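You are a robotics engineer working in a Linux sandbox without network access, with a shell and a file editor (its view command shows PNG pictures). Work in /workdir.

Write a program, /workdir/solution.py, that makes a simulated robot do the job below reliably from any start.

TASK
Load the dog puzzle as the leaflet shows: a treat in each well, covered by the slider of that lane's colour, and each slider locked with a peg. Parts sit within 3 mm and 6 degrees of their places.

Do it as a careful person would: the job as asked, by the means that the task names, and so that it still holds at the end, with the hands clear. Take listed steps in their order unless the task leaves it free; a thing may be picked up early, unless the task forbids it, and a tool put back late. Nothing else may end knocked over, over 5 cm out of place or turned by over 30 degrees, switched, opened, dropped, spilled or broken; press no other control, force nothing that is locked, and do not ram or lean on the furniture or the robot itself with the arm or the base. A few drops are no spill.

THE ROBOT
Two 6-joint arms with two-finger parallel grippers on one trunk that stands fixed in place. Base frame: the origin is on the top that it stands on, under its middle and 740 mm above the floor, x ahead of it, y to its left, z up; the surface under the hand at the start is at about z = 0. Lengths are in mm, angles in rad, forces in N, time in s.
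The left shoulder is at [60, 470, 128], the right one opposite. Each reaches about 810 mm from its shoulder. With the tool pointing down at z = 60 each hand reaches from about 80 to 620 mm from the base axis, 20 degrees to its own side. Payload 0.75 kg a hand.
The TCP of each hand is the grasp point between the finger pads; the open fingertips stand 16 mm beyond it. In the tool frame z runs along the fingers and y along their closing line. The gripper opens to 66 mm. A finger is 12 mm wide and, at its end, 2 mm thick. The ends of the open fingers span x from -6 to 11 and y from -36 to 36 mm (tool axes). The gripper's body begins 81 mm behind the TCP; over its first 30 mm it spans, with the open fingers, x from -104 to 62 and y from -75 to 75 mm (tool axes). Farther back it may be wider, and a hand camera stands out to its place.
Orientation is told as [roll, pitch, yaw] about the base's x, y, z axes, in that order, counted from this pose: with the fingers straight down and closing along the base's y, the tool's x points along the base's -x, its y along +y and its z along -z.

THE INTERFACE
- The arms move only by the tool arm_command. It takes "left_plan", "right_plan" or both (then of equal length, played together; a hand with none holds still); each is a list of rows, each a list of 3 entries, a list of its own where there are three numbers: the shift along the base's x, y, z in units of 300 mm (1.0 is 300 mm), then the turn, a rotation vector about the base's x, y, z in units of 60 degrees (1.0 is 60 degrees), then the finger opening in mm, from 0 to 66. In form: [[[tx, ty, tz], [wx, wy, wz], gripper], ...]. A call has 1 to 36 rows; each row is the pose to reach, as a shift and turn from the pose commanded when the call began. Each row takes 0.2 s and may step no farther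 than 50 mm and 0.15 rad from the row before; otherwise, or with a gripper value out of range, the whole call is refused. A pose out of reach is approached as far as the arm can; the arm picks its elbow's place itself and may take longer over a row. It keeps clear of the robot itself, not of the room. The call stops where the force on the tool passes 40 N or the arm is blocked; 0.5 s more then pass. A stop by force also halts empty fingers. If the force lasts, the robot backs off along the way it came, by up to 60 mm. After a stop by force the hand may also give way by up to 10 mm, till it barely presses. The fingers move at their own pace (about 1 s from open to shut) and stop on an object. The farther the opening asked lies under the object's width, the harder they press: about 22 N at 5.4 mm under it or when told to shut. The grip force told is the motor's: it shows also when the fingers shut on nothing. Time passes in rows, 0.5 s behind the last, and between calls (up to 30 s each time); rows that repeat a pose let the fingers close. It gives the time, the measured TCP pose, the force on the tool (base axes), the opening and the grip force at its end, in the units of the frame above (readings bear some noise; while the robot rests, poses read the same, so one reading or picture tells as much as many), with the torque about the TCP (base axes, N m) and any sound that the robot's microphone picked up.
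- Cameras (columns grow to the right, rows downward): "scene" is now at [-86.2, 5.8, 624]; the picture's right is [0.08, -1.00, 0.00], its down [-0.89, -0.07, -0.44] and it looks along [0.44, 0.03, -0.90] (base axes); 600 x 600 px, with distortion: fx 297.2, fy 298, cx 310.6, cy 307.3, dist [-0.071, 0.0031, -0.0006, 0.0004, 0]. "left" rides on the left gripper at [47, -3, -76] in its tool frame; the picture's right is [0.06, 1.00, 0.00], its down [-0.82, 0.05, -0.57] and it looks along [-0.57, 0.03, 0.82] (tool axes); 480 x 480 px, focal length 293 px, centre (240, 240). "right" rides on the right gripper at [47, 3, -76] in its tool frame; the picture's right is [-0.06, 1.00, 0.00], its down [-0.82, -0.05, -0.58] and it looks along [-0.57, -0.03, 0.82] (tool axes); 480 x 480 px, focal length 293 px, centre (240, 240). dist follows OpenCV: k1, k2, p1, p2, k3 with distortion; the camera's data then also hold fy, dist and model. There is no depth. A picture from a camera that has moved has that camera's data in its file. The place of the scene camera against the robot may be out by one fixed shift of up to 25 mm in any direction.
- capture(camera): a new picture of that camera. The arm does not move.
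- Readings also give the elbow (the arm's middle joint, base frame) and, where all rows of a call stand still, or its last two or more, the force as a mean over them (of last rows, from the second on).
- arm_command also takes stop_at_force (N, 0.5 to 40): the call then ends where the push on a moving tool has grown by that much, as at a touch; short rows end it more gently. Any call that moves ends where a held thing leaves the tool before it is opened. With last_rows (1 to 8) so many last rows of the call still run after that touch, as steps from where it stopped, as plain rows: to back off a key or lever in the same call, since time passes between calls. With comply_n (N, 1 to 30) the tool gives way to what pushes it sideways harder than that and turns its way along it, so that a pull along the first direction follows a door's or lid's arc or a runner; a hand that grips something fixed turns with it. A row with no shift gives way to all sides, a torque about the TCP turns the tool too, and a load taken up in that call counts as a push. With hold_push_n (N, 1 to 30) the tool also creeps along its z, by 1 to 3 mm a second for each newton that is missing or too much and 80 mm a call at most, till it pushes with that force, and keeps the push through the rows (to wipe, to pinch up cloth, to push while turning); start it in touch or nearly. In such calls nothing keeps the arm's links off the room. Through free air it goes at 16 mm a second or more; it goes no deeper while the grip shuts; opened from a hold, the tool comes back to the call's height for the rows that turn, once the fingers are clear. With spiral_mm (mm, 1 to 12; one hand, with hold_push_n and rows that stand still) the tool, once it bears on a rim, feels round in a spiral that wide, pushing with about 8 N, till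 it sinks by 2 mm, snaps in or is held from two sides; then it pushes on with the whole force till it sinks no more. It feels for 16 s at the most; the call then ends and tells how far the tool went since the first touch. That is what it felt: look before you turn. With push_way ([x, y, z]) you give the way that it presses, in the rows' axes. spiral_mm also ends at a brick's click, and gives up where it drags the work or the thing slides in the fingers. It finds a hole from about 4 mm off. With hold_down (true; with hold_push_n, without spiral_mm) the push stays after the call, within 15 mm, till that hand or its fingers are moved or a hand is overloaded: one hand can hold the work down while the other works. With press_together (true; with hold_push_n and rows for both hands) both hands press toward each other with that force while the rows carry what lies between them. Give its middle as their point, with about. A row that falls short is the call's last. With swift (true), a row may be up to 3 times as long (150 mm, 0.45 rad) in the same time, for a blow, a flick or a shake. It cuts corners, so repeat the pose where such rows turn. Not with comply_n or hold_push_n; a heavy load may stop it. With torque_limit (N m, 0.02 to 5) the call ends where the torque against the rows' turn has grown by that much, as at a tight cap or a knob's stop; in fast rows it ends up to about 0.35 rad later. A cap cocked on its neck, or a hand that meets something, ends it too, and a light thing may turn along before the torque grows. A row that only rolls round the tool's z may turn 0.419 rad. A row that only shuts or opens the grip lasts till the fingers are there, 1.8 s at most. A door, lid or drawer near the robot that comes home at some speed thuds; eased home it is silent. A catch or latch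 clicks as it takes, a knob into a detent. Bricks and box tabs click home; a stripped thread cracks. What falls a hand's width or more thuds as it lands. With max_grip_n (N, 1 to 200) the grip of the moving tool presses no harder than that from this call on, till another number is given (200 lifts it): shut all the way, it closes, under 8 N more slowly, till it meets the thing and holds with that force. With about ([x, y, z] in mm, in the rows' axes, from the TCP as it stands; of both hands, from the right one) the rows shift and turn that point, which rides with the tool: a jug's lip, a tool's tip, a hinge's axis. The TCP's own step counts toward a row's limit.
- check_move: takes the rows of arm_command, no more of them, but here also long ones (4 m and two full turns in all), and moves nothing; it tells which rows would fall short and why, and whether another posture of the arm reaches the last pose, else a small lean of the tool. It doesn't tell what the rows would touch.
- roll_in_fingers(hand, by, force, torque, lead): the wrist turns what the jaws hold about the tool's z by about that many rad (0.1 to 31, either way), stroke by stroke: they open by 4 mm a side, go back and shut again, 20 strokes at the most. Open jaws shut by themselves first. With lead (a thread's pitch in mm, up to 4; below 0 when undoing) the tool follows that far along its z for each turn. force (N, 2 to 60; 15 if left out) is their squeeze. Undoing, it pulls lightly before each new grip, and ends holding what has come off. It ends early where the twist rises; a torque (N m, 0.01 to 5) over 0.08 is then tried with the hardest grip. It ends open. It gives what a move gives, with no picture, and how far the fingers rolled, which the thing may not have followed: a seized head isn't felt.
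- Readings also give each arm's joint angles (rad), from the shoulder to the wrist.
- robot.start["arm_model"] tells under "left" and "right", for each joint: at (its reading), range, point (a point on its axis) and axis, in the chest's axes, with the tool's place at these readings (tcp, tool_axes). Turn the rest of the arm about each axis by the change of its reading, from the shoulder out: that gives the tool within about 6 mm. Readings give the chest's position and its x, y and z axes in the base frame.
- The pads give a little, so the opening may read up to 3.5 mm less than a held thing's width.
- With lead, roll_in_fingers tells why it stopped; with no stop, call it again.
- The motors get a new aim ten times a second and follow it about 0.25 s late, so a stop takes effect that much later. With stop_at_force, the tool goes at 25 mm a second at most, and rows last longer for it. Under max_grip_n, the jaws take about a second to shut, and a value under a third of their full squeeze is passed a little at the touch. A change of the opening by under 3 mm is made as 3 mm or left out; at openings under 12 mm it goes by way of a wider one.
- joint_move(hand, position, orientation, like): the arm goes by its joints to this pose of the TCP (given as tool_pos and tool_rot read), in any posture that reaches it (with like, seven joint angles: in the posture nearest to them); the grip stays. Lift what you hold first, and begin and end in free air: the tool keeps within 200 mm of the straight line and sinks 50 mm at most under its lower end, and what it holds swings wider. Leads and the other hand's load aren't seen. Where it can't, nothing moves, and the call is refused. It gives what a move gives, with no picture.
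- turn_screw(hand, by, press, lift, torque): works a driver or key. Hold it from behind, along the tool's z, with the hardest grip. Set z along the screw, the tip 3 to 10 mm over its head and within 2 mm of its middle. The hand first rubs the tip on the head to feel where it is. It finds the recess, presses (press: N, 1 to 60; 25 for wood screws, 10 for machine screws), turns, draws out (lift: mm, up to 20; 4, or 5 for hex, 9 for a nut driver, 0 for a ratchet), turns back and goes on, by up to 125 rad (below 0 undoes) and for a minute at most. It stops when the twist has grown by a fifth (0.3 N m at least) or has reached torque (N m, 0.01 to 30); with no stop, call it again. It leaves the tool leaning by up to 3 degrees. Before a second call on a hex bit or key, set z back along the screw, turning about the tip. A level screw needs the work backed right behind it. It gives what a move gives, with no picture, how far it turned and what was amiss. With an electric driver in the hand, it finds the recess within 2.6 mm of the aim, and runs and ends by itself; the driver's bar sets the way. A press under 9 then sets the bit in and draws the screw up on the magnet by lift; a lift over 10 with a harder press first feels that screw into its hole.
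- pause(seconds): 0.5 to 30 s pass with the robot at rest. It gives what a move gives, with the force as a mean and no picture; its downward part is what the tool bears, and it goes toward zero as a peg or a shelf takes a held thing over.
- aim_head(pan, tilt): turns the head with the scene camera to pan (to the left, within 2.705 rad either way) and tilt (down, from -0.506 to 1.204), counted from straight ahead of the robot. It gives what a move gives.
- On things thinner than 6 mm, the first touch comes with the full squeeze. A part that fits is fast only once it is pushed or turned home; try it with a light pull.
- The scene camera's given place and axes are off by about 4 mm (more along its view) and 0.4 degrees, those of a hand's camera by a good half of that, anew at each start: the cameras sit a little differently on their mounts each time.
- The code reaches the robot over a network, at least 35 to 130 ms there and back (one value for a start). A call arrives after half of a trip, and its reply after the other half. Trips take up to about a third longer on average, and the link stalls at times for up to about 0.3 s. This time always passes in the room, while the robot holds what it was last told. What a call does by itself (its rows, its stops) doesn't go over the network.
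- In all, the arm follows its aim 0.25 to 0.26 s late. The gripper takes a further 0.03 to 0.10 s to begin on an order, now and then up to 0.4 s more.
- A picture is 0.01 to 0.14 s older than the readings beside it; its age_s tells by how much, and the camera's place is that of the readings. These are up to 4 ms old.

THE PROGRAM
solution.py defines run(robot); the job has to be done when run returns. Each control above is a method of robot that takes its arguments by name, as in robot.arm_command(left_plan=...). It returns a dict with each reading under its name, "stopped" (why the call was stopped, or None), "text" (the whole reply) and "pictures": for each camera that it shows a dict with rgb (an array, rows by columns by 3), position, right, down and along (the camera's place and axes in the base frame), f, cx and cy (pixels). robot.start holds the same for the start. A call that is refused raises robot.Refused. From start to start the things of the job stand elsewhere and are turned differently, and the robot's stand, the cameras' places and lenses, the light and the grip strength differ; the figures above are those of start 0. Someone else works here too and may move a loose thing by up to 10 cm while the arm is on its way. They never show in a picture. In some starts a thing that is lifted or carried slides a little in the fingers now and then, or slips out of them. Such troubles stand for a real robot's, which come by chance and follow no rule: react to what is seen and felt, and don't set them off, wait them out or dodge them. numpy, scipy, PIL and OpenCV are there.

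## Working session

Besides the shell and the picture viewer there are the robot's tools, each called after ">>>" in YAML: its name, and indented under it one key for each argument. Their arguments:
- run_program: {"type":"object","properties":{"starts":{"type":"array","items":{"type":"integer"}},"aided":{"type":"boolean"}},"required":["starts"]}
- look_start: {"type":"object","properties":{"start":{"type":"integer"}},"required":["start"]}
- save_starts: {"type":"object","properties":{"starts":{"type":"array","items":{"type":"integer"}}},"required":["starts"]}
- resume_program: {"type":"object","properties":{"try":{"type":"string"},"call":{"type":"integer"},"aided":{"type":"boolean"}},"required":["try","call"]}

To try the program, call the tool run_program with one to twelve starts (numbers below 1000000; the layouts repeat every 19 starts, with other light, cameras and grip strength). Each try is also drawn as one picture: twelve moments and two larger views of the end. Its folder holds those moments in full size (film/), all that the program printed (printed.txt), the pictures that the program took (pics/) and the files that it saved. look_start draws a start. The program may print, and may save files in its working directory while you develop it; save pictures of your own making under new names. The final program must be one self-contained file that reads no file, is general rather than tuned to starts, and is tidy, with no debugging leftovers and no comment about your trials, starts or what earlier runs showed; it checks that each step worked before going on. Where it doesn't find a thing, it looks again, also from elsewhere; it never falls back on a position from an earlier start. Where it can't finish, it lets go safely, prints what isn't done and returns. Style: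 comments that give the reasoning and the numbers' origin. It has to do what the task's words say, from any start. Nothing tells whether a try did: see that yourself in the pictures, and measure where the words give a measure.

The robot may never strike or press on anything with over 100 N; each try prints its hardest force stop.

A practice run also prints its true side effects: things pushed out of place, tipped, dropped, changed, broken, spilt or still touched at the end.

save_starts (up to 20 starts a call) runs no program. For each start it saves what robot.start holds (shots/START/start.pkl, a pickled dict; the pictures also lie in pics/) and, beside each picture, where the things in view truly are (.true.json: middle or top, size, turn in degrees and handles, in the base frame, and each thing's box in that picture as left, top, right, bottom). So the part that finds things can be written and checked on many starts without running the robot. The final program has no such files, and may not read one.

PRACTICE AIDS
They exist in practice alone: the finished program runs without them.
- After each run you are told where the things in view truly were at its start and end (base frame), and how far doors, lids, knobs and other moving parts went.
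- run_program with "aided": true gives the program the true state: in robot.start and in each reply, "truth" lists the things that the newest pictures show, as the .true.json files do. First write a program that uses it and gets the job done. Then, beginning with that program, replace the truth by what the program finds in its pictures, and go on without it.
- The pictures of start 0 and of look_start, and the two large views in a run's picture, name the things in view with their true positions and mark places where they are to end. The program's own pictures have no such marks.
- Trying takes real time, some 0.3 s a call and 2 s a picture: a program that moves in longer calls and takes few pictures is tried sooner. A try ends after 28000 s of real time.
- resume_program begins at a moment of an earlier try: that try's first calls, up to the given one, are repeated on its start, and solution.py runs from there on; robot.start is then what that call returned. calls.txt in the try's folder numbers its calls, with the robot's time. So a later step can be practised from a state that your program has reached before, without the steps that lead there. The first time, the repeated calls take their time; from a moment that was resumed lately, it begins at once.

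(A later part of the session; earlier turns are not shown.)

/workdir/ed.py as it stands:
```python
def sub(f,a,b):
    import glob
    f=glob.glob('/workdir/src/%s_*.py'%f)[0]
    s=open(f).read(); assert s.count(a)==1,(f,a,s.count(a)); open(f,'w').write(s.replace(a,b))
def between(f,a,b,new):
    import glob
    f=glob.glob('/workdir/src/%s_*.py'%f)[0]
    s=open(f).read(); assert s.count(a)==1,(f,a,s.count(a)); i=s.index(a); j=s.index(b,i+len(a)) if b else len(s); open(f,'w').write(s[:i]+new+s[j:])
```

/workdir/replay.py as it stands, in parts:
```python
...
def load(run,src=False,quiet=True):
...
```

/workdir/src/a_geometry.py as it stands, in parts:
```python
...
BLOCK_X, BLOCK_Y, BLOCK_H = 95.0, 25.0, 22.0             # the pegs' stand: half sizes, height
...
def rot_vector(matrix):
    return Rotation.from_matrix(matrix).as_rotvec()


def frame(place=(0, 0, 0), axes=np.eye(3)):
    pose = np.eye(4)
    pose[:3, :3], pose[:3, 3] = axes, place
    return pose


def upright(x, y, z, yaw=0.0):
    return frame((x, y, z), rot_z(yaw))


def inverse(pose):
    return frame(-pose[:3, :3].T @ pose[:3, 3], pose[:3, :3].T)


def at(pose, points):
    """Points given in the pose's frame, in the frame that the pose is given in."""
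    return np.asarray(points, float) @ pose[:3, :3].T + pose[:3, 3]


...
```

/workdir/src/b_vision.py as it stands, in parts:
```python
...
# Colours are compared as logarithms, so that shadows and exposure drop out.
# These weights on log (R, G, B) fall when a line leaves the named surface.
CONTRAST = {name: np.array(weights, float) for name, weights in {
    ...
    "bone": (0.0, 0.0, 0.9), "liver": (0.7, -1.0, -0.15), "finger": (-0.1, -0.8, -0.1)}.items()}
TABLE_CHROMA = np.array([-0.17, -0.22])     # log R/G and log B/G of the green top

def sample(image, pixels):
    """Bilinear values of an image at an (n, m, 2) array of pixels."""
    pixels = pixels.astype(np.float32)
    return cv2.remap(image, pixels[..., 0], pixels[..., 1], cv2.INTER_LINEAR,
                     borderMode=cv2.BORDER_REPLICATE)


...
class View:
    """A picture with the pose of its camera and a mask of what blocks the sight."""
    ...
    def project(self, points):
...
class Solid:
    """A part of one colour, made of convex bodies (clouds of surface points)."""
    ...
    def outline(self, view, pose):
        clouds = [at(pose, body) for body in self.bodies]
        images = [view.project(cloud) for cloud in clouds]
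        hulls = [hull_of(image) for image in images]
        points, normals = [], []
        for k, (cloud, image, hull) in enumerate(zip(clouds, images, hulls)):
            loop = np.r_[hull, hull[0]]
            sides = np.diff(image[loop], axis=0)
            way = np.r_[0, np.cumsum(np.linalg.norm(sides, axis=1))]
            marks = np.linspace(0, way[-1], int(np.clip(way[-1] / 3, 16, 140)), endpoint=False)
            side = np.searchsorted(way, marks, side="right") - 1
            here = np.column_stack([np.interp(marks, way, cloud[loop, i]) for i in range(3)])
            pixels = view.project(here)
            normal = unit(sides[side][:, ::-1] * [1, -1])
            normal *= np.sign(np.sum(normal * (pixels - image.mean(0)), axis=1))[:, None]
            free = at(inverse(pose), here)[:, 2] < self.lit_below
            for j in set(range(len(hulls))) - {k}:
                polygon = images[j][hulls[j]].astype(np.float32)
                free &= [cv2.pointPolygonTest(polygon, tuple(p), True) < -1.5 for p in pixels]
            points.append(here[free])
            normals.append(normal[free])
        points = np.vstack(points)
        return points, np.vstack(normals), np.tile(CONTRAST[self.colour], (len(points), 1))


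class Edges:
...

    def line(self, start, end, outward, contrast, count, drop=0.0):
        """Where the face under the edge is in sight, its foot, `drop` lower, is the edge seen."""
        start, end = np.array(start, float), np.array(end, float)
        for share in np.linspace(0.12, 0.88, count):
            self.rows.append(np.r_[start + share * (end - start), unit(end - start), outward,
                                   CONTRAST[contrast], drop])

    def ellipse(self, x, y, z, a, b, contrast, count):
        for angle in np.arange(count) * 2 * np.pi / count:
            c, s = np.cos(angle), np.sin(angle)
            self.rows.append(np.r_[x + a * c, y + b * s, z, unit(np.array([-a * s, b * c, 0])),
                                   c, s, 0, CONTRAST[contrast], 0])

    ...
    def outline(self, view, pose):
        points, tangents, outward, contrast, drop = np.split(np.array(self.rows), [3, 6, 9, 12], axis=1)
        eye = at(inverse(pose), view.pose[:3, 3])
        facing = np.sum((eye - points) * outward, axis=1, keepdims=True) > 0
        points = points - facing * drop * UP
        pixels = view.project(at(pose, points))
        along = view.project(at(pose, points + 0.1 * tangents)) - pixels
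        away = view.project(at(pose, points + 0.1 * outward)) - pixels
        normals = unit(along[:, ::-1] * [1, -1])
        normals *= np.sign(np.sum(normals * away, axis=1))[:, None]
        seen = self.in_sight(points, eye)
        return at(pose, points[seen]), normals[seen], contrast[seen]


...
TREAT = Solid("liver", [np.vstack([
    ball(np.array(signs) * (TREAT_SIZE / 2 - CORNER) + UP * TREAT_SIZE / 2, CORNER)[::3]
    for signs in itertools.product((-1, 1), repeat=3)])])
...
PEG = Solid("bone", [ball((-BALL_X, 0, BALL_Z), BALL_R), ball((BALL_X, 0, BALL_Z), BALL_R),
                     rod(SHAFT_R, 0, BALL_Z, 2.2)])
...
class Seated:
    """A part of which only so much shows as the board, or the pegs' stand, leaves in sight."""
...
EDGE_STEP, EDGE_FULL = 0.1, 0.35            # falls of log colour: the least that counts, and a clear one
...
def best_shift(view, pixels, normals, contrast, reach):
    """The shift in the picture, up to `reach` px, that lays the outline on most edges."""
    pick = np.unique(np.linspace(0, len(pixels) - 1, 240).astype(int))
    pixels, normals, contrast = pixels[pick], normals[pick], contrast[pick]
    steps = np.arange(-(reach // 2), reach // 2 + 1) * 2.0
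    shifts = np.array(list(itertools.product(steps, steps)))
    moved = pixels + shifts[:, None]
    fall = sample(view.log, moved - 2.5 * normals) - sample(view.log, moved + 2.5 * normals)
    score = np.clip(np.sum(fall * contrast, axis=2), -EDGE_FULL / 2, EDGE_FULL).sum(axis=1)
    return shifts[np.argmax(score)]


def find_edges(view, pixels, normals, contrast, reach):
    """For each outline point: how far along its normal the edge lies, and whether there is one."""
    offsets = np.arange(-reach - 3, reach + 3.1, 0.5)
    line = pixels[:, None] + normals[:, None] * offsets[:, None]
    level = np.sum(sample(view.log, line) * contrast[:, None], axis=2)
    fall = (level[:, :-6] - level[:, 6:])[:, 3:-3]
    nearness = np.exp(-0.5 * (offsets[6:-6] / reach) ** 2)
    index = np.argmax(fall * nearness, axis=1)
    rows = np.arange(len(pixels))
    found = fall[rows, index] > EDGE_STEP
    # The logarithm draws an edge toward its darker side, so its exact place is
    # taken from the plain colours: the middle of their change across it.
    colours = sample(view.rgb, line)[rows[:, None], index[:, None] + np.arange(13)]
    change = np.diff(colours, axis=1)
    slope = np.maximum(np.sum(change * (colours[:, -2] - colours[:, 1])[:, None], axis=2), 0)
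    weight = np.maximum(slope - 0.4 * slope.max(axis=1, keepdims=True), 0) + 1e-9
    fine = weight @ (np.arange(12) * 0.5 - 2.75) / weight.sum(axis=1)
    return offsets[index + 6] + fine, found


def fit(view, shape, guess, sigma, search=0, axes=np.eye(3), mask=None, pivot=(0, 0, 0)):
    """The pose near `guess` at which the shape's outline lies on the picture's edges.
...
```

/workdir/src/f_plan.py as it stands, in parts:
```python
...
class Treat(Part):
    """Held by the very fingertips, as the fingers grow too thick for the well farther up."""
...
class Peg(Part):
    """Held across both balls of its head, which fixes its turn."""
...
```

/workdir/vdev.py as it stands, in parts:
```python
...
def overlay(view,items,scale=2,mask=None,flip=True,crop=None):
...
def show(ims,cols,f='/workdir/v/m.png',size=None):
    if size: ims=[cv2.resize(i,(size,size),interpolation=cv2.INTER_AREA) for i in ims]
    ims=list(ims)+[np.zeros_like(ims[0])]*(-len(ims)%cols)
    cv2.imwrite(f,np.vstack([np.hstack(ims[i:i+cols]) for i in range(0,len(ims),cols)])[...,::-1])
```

```bash
cd /workdir && cat > e3.py <<'E'
from ed import *
between('b','''# These weights on log (R, G, B) fall''','''TABLE_CHROMA''','''# These weights on log (R, G, B) fall when a line leaves the named surface;
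# of two sets, either may, as the ground behind can be lighter or darker.
CONTRAST = {name: np.resize(weights, (2, 3)) for name, weights in {
    "red": (0.8, -0.5, -0.3), "yellow": (0.4, 0.4, -0.8), "blue": (-0.6, -0.1, 0.7),
    "wood": (1.6, -1.2, -0.4), "dark": (-0.33, -0.33, -0.33), "light": (0.4, 0.4, 0.4),
    "finger": (-0.1, -0.8, -0.1), "liver": (0.7, -1.0, -0.15), "bone": (0.0, 0.0, 0.9),
    "liver in hand": ((0.7, -1.0, -0.15), (0.5, 0.1, 0.1))}.items()}
''')
sub('b','np.tile(CONTRAST[self.colour], (len(points), 1))','np.tile(CONTRAST[self.colour], (len(points), 1, 1))')
sub('b','''outward,
                                   CONTRAST[contrast], drop])''','''outward,
                                   drop, CONTRAST[contrast].flat])''')
sub('b','c, s, 0, CONTRAST[contrast], 0])','c, s, 0, 0, CONTRAST[contrast].flat])')
sub('b','points, tangents, outward, contrast, drop = np.split(np.array(self.rows), [3, 6, 9, 12], axis=1)','points, tangents, outward, drop, contrast = np.split(np.array(self.rows), [3, 6, 9, 10], axis=1)')
sub('b','return at(pose, points[seen]), normals[seen], contrast[seen]','return at(pose, points[seen]), normals[seen], contrast[seen].reshape(-1, 2, 3)')
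sub('b','''    score = np.clip(np.sum(fall * contrast, axis=2), -EDGE_FULL / 2, EDGE_FULL).sum(axis=1)
''','''    score = np.clip(np.einsum("snc,nkc->ksn", fall, contrast).max(axis=0), -EDGE_FULL / 2, EDGE_FULL).sum(axis=1)
''')
sub('b','''    level = np.sum(sample(view.log, line) * contrast[:, None], axis=2)
    fall = (level[:, :-6] - level[:, 6:])[:, 3:-3]
''','''    level = np.einsum("nsc,nkc->kns", sample(view.log, line), contrast)
    fall = (level[..., :-6] - level[..., 6:]).max(axis=0)[:, 3:-3]
''')
E
python3 e3.py
cat > ds.py <<'E'
"""keeps the views of held treats and of pegs before the grip"""
from replay import *
run=sys.argv[1]; D=load(run+'/'); out=[]; seen=set()
for f in D['fits']:
    sh=getattr(f['shape'],'shape',f['shape']); col=getattr(sh,'colour',None)
    kind={('sight_load','liver'):'treat',('sight_part','bone'):'peg',('sight_load','bone'):'heldpeg'}.get((f['by'],col))
    if kind is None or f['i'] in seen: continue
    seen.add(f['i']); v=f['view']; mv=[m for m in D['moves'] if m['i']<f['i']][-1]
    out.append(dict(kind=kind,run=run,i=f['i'],rgb=D['log'][f['i']][2]['pictures'][mv['side']]['rgb'],pose=v.pose,blocked=np.packbits(v.blocked),guess=f['guess'],axes=mv['pose'][:3,:3],tool=mv['pose'],share=f['share']))
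pickle.dump(out,open('cache/ds_%s.pkl'%run,'wb'))
E
ls runs | grep -E "^012_|013_start(1001|5005|6006|7007|12012|8008)" | OMP_NUM_THREADS=1 timeout 570 xargs -P2 -n1 python3 ds.py >/dev/null; ls cache/ds_* | wc -l
```

```text
17
```

```bash
cd /workdir && cat > ct.py <<'E'
from vdev import *
import sys
S=[s for f in sorted(glob.glob('cache/ds_*')) for s in pickle.load(open(f,'rb'))]
def mk(s):
    v=View(dict(rgb=s['rgb'],f=293.4,cx=240,cy=240),s['pose']); v.blocked=np.unpackbits(s['blocked']).reshape(480,480); return v
kind=sys.argv[1]; S=[s for s in S if s['kind']==kind]; V=[mk(s) for s in S]
L=(0.7,-1,-.15); Bn=(0,0,.9)
opts={'treat':[(L,L),(L,(.5,.1,.1)),(L,(.9,-.3,0)),((.9,-.3,0),(.3,-.9,-.1)),((.4,.4,.4),(-.33,-.33,-.33)),((.6,.2,.2),(0,-.7,-.2))],
      'peg':[(Bn,Bn),(Bn,(1.2,-1.2,0)),(Bn,(1.6,-1.8,0.2)),((-.6,0,1.2),(1.5,-1.2,0)),((-.3,0,1.1),(2,-1.8,0))],}
opts['heldpeg']=opts['peg']
for o in opts[kind]:
    CONTRAST['x']=np.array(o,float); R=[]
    for s,v in zip(S,V):
        if kind=='treat':
            sh=Solid('x',TREAT.bodies); a=fit(v,sh,s['guess'],Treat.slip,0,s['axes'],pivot=Treat.grip_point); b=fit(v,sh,s['guess'],Treat.slip,14,s['axes'],pivot=Treat.grip_point); gp=Treat.grip_point
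        elif kind=='peg':
            sh=Seated(Solid('x',PEG.bodies),upright(5000,0,0),BLOCK_H+2); a=b=fit(v,sh,s['guess'],Peg.slack,8,pivot=Peg.grip_point); gp=Peg.grip_point
        p,share=(b if b[1]>a[1]+.08 else a)
        R.append([share,*((at(p,gp)-at(s['guess'],gp))@s['axes']),np.degrees(np.linalg.norm(rot_vector(p[:3,:3]@s['guess'][:3,:3].T)))])
    R=np.array(R); ok=R[:,0]>.7; d=np.hypot(R[:,1],R[:,2])
    print(o,len(R),'share pct',np.percentile(R[:,0],[0,2,10,25,50]),'ok %.2f'%ok.mean(),'sd',R[ok,1:].std(0),'worst ok',np.sort(d[ok])[::-1][:5])
E
(OMP_NUM_THREADS=1 timeout 550 python3 ct.py treat > v/a.txt &  OMP_NUM_THREADS=1 timeout 550 python3 ct.py peg > v/b.txt; wait); cat v/a.txt v/b.txt
```

```text
((0.7, -1, -0.15), (0.7, -1, -0.15)) 156 share pct [0.   0.15 0.34 0.45 0.64] ok 0.43 sd [0.42 0.05 0.37 0.53] worst ok [1.27 1.19 1.18 1.09 0.94]
((0.7, -1, -0.15), (0.5, 0.1, 0.1)) 156 share pct [0.39 0.52 0.78 0.88 0.97] ok 0.94 sd [0.57 0.07 0.77 1.49] worst ok [3.29 2.92 1.31 1.27 1.18]
((0.7, -1, -0.15), (0.9, -0.3, 0)) 156 share pct [0.36 0.52 0.72 0.85 0.94] ok 0.93 sd [0.57 0.07 0.71 1.45] worst ok [3.29 2.92 1.3  1.27 1.18]
((0.9, -0.3, 0), (0.3, -0.9, -0.1)) 156 share pct [0.45 0.55 0.8  0.89 0.96] ok 0.95 sd [0.6  0.07 0.68 1.62] worst ok [3.73 3.29 1.3  1.27 1.19]
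((0.4, 0.4, 0.4), (-0.33, -0.33, -0.33)) 156 share pct [0.67 0.75 0.87 0.94 0.97] ok 0.98 sd [0.6  0.07 0.68 1.62] worst ok [3.74 3.34 1.42 1.3  1.27]
((0.6, 0.2, 0.2), (0, -0.7, -0.2)) 156 share pct [0.61 0.72 0.86 0.93 0.97] ok 0.98 sd [0.64 0.07 0.7  1.81] worst ok [3.74 3.34 2.92 1.3  1.27]
((0, 0, 0.9), (0, 0, 0.9)) 162 share pct [0.18 0.39 0.7  0.85 0.97] ok 0.90 sd [2.52 1.49 0.46 0.75] worst ok [8.77 8.58 8.33 8.28 7.9 ]
((0, 0, 0.9), (1.2, -1.2, 0)) 162 share pct [0.33 0.41 0.85 0.93 0.97] ok 0.96 sd [2.38 1.51 0.45 0.63] worst ok [8.77 8.33 8.28 7.9  7.73]
((0, 0, 0.9), (1.6, -1.8, 0.2)) 162 share pct [0.33 0.41 0.86 0.93 0.97] ok 0.96 sd [2.38 1.51 0.45 0.63] worst ok [8.77 8.33 8.28 7.9  7.73]
((-0.6, 0, 1.2), (1.5, -1.2, 0)) 162 share pct [0.3  0.43 0.89 0.95 0.98] ok 0.95 sd [2.39 1.51 0.45 0.63] worst ok [8.77 8.33 8.28 7.9  7.73]
((-0.3, 0, 1.1), (2, -1.8, 0)) 162 share pct [0.35 0.42 0.86 0.94 0.98] ok 0.96 sd [2.38 1.51 0.45 0.63] worst ok [8.77 8.33 8.28 7.9  7.73]
```

```bash
cd /workdir && cat > ct2.py <<'E'
from vdev import *
S=[s for f in sorted(glob.glob('cache/ds_*')) for s in pickle.load(open(f,'rb'))]
def mk(s):
    v=View(dict(rgb=s['rgb'],f=293.4,cx=240,cy=240),s['pose']); v.blocked=np.unpackbits(s['blocked']).reshape(480,480); return v
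CONTRAST['x']=np.array(((.4,.4,.4),(-.33,-.33,-.33))); CONTRAST['y']=np.array(((-.3,0,1.1),(1.5,-1.2,0))); T=[];P=[]
for s in S:
    v=mk(s)
    if s['kind']=='treat':
        sh=Solid('x',TREAT.bodies); a=fit(v,sh,s['guess'],Treat.slip,0,s['axes'],pivot=Treat.grip_point); b=fit(v,sh,s['guess'],Treat.slip,14,s['axes'],pivot=Treat.grip_point)
        p,share=(b if b[1]>a[1]+.08 else a); gp=Treat.grip_point
        d=(at(p,gp)-at(s['guess'],gp))@s['axes']; r=np.degrees(rot_vector(p[:3,:3]@s['guess'][:3,:3].T))@s['axes']
        T.append((np.abs(at(p,(0,0,8.5))-at(s['guess'],(0,0,8.5)))[:2].max()+abs(r[1])/5,s,v,sh,p,(a[1],b[1],d,r)))
    if s['kind']=='peg':
        sh=Seated(Solid('y',PEG.bodies),upright(5000,0,0),BLOCK_H+2); p,share=fit(v,sh,s['guess'],Peg.slack,8,pivot=Peg.grip_point); P.append((-share,s,v,sh,p,share))
ims=[]
for L,n in ((T,8),(P,4)):
    for _,s,v,sh,p,info in sorted(L,key=lambda t:-t[0])[:n]:
        print(s['run'],s['i'],info); ims.append(overlay(v,[(sh,p)],3,crop=(v.project(at(p,(0,0,8 if L is T else 55))),55)))
show(ims,4,size=300)
E
python3 ct2.py
```

```text
012_start27 88 (np.float64(0.5882352941176471), np.float64(0.9642857142857143), array([-3.74,  0.18,  1.99]), array([ -0.  , -14.98,  -0.  ]))
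013_start5005 55 (np.float64(0.631578947368421), np.float64(0.8484848484848485), array([-3.34, -0.05,  1.54]), array([-0.  , -8.51,  0.  ]))
013_start8008 47 (np.float64(0.6764705882352942), np.float64(0.4857142857142857), array([ 2.82, -0.16, -3.82]), array([ 0.  ,  7.53, -0.  ]))
012_start27 54 (np.float64(0.9696969696969697), np.float64(0.41379310344827586), array([ 0.79, -0.17, -3.81]), array([0.  , 6.88, 0.  ]))
012_start2 83 (np.float64(0.9722222222222222), np.float64(0.9722222222222222), array([1.41, 0.14, 1.28]), array([-0.  , -3.47,  0.  ]))
012_start2 87 (np.float64(0.9722222222222222), np.float64(0.9722222222222222), array([1.3 , 0.05, 1.65]), array([ 0. , -3.7, -0. ]))
013_start5005 90 (np.float64(0.8378378378378378), np.float64(0.8378378378378378), array([-0.16, -0.1 , -2.94]), array([0.  , 5.56, 0.  ]))
012_start9 103 (np.float64(0.9428571428571428), np.float64(0.9428571428571428), array([-1.17,  0.01,  0.68]), array([-0.  , -1.33,  0.  ]))
013_start7007 312 0.35
013_start7007 277 0.3684210526315789
013_start7007 237 0.39473684210526316
012_start18 251 0.4878048780487805
```

View /workdir/v/m.png

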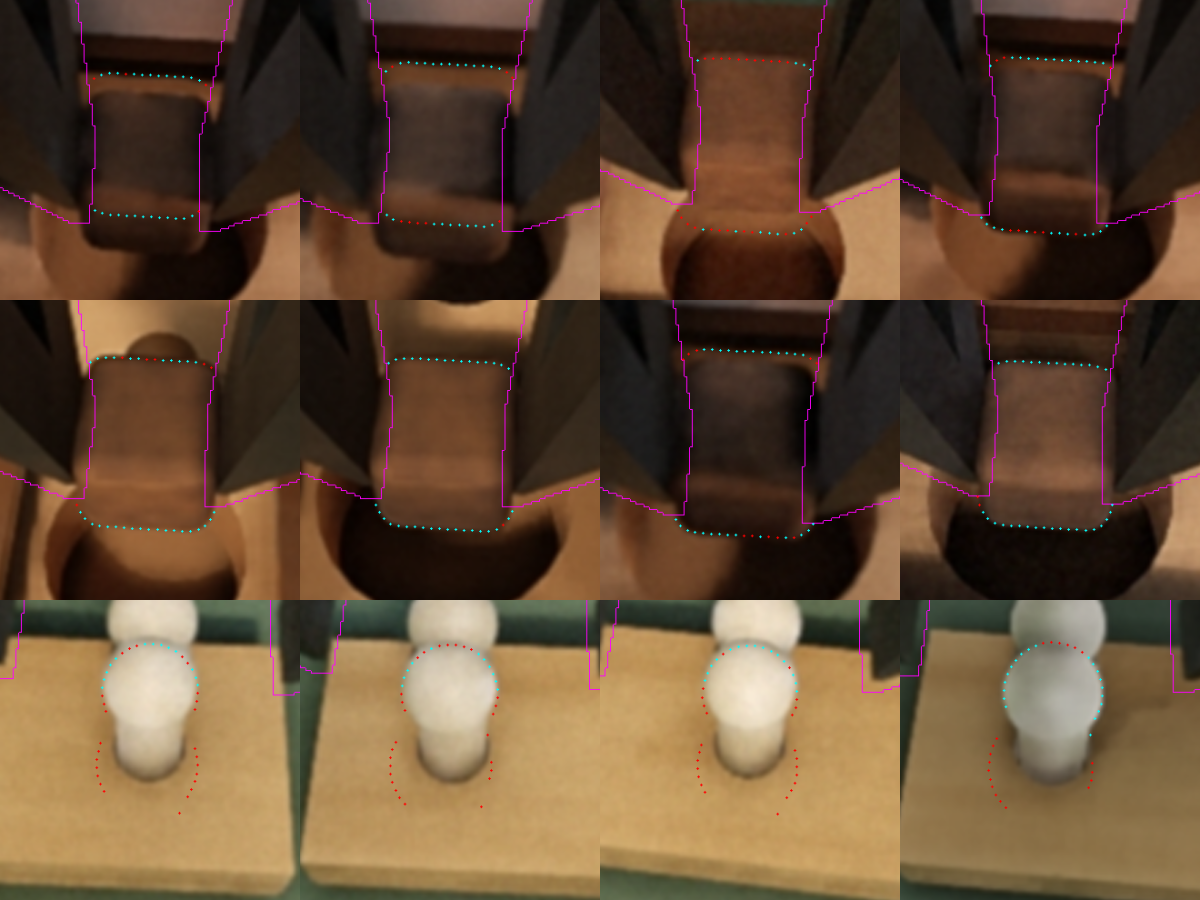

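```bash
cd /workdir && cat > ct3.py <<'E'
from vdev import *
import sys
S=[s for f in sorted(glob.glob('cache/ds_*')) for s in pickle.load(open(f,'rb')) if s['kind']=='treat']
def mk(s):
    v=View(dict(rgb=s['rgb'],f=293.4,cx=240,cy=240),s['pose']); v.blocked=np.unpackbits(s['blocked']).reshape(480,480); return v
L=(0.7,-1,-.15); gp=Treat.grip_point; mid=(0,0,8.5)
for o in ([(L,(.5,.1,.1))],[((.4,.4,.4),(-.33,-.33,-.33))])[int(sys.argv[1])]:
  CONTRAST['x']=np.array(o,float); sh=Solid('x',TREAT.bodies)
  for slide in (0,2,-2,4,-4):
    R=[]; last=None
    for s in S:
        v=mk(s); g=inverse(s['tool'])@s['guess']; key=(s['run'],round(g[0,3],0),round(g[2,3],0))
        if s['tool'][2,3]>0 and (last is None or last[0]!=s['run'] or s['i']-last[1]>14 or n>=3): 
            p,share=fit(v,TREAT,s['guess'],Treat.slip,0,s['axes'],pivot=gp); held=inverse(s['tool'])@p if share>.7 else None; n=1
        elif held is not None:
            n+=1; truth=s['tool']@held; guess=s['tool']@frame((slide,0,0))@held
            p,a=fit(v,sh,guess,np.array(Treat.slip)*.2,0,s['axes'],pivot=gp); b=0
            if a<.55:
                q,b=fit(v,sh,guess,Treat.slip,14,s['axes'],pivot=gp); p=q if b>.8 else guess
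            R.append([a,b,np.linalg.norm((at(p,mid)-at(truth,mid))[:2])])
        last=s['run'],s['i']
    R=np.array(R); print(o,'slide',slide,len(R),'a pct',np.percentile(R[:,0],[0,5,25,50,95]),'err pct',np.percentile(R[:,2],[50,75,90,97,100]))
E
(OMP_NUM_THREADS=1 timeout 550 python3 ct3.py 0 > v/a.txt &  OMP_NUM_THREADS=1 timeout 550 python3 ct3.py 1 > v/b.txt; wait); cat v/a.txt v/b.txt
```

```text
((0.7, -1, -0.15), (0.5, 0.1, 0.1)) slide 0 102 a pct [0.37 0.53 0.75 0.87 1.  ] err pct [0.38 0.6  1.02 1.17 1.64]
((0.7, -1, -0.15), (0.5, 0.1, 0.1)) slide 2 102 a pct [0.33 0.54 0.77 0.86 1.  ] err pct [0.59 0.94 1.39 2.   2.  ]
((0.7, -1, -0.15), (0.5, 0.1, 0.1)) slide -2 102 a pct [0.   0.28 0.52 0.84 1.  ] err pct [0.41 0.89 2.   3.31 4.13]
((0.7, -1, -0.15), (0.5, 0.1, 0.1)) slide 4 102 a pct [0.02 0.07 0.19 0.45 0.98] err pct [0.82 1.43 4.   4.   4.  ]
((0.7, -1, -0.15), (0.5, 0.1, 0.1)) slide -4 102 a pct [0.   0.03 0.28 0.41 0.79] err pct [0.67 4.   4.23 5.06 5.72]
((0.4, 0.4, 0.4), (-0.33, -0.33, -0.33)) slide 0 102 a pct [0.43 0.66 0.85 0.92 1.  ] err pct [0.41 0.67 1.04 1.18 1.64]
((0.4, 0.4, 0.4), (-0.33, -0.33, -0.33)) slide 2 102 a pct [0.44 0.7  0.83 0.9  1.  ] err pct [0.58 0.8  1.31 1.52 2.  ]
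((0.4, 0.4, 0.4), (-0.33, -0.33, -0.33)) slide -2 102 a pct [0.28 0.41 0.74 0.91 1.  ] err pct [0.3  0.66 1.31 3.85 4.56]
((0.4, 0.4, 0.4), (-0.33, -0.33, -0.33)) slide 4 102 a pct [0.07 0.18 0.35 0.47 1.  ] err pct [0.71 1.14 1.85 4.   4.5 ]
((0.4, 0.4, 0.4), (-0.33, -0.33, -0.33)) slide -4 102 a pct [0.03 0.23 0.36 0.45 0.85] err pct [0.86 4.19 4.72 5.12 5.72]
```

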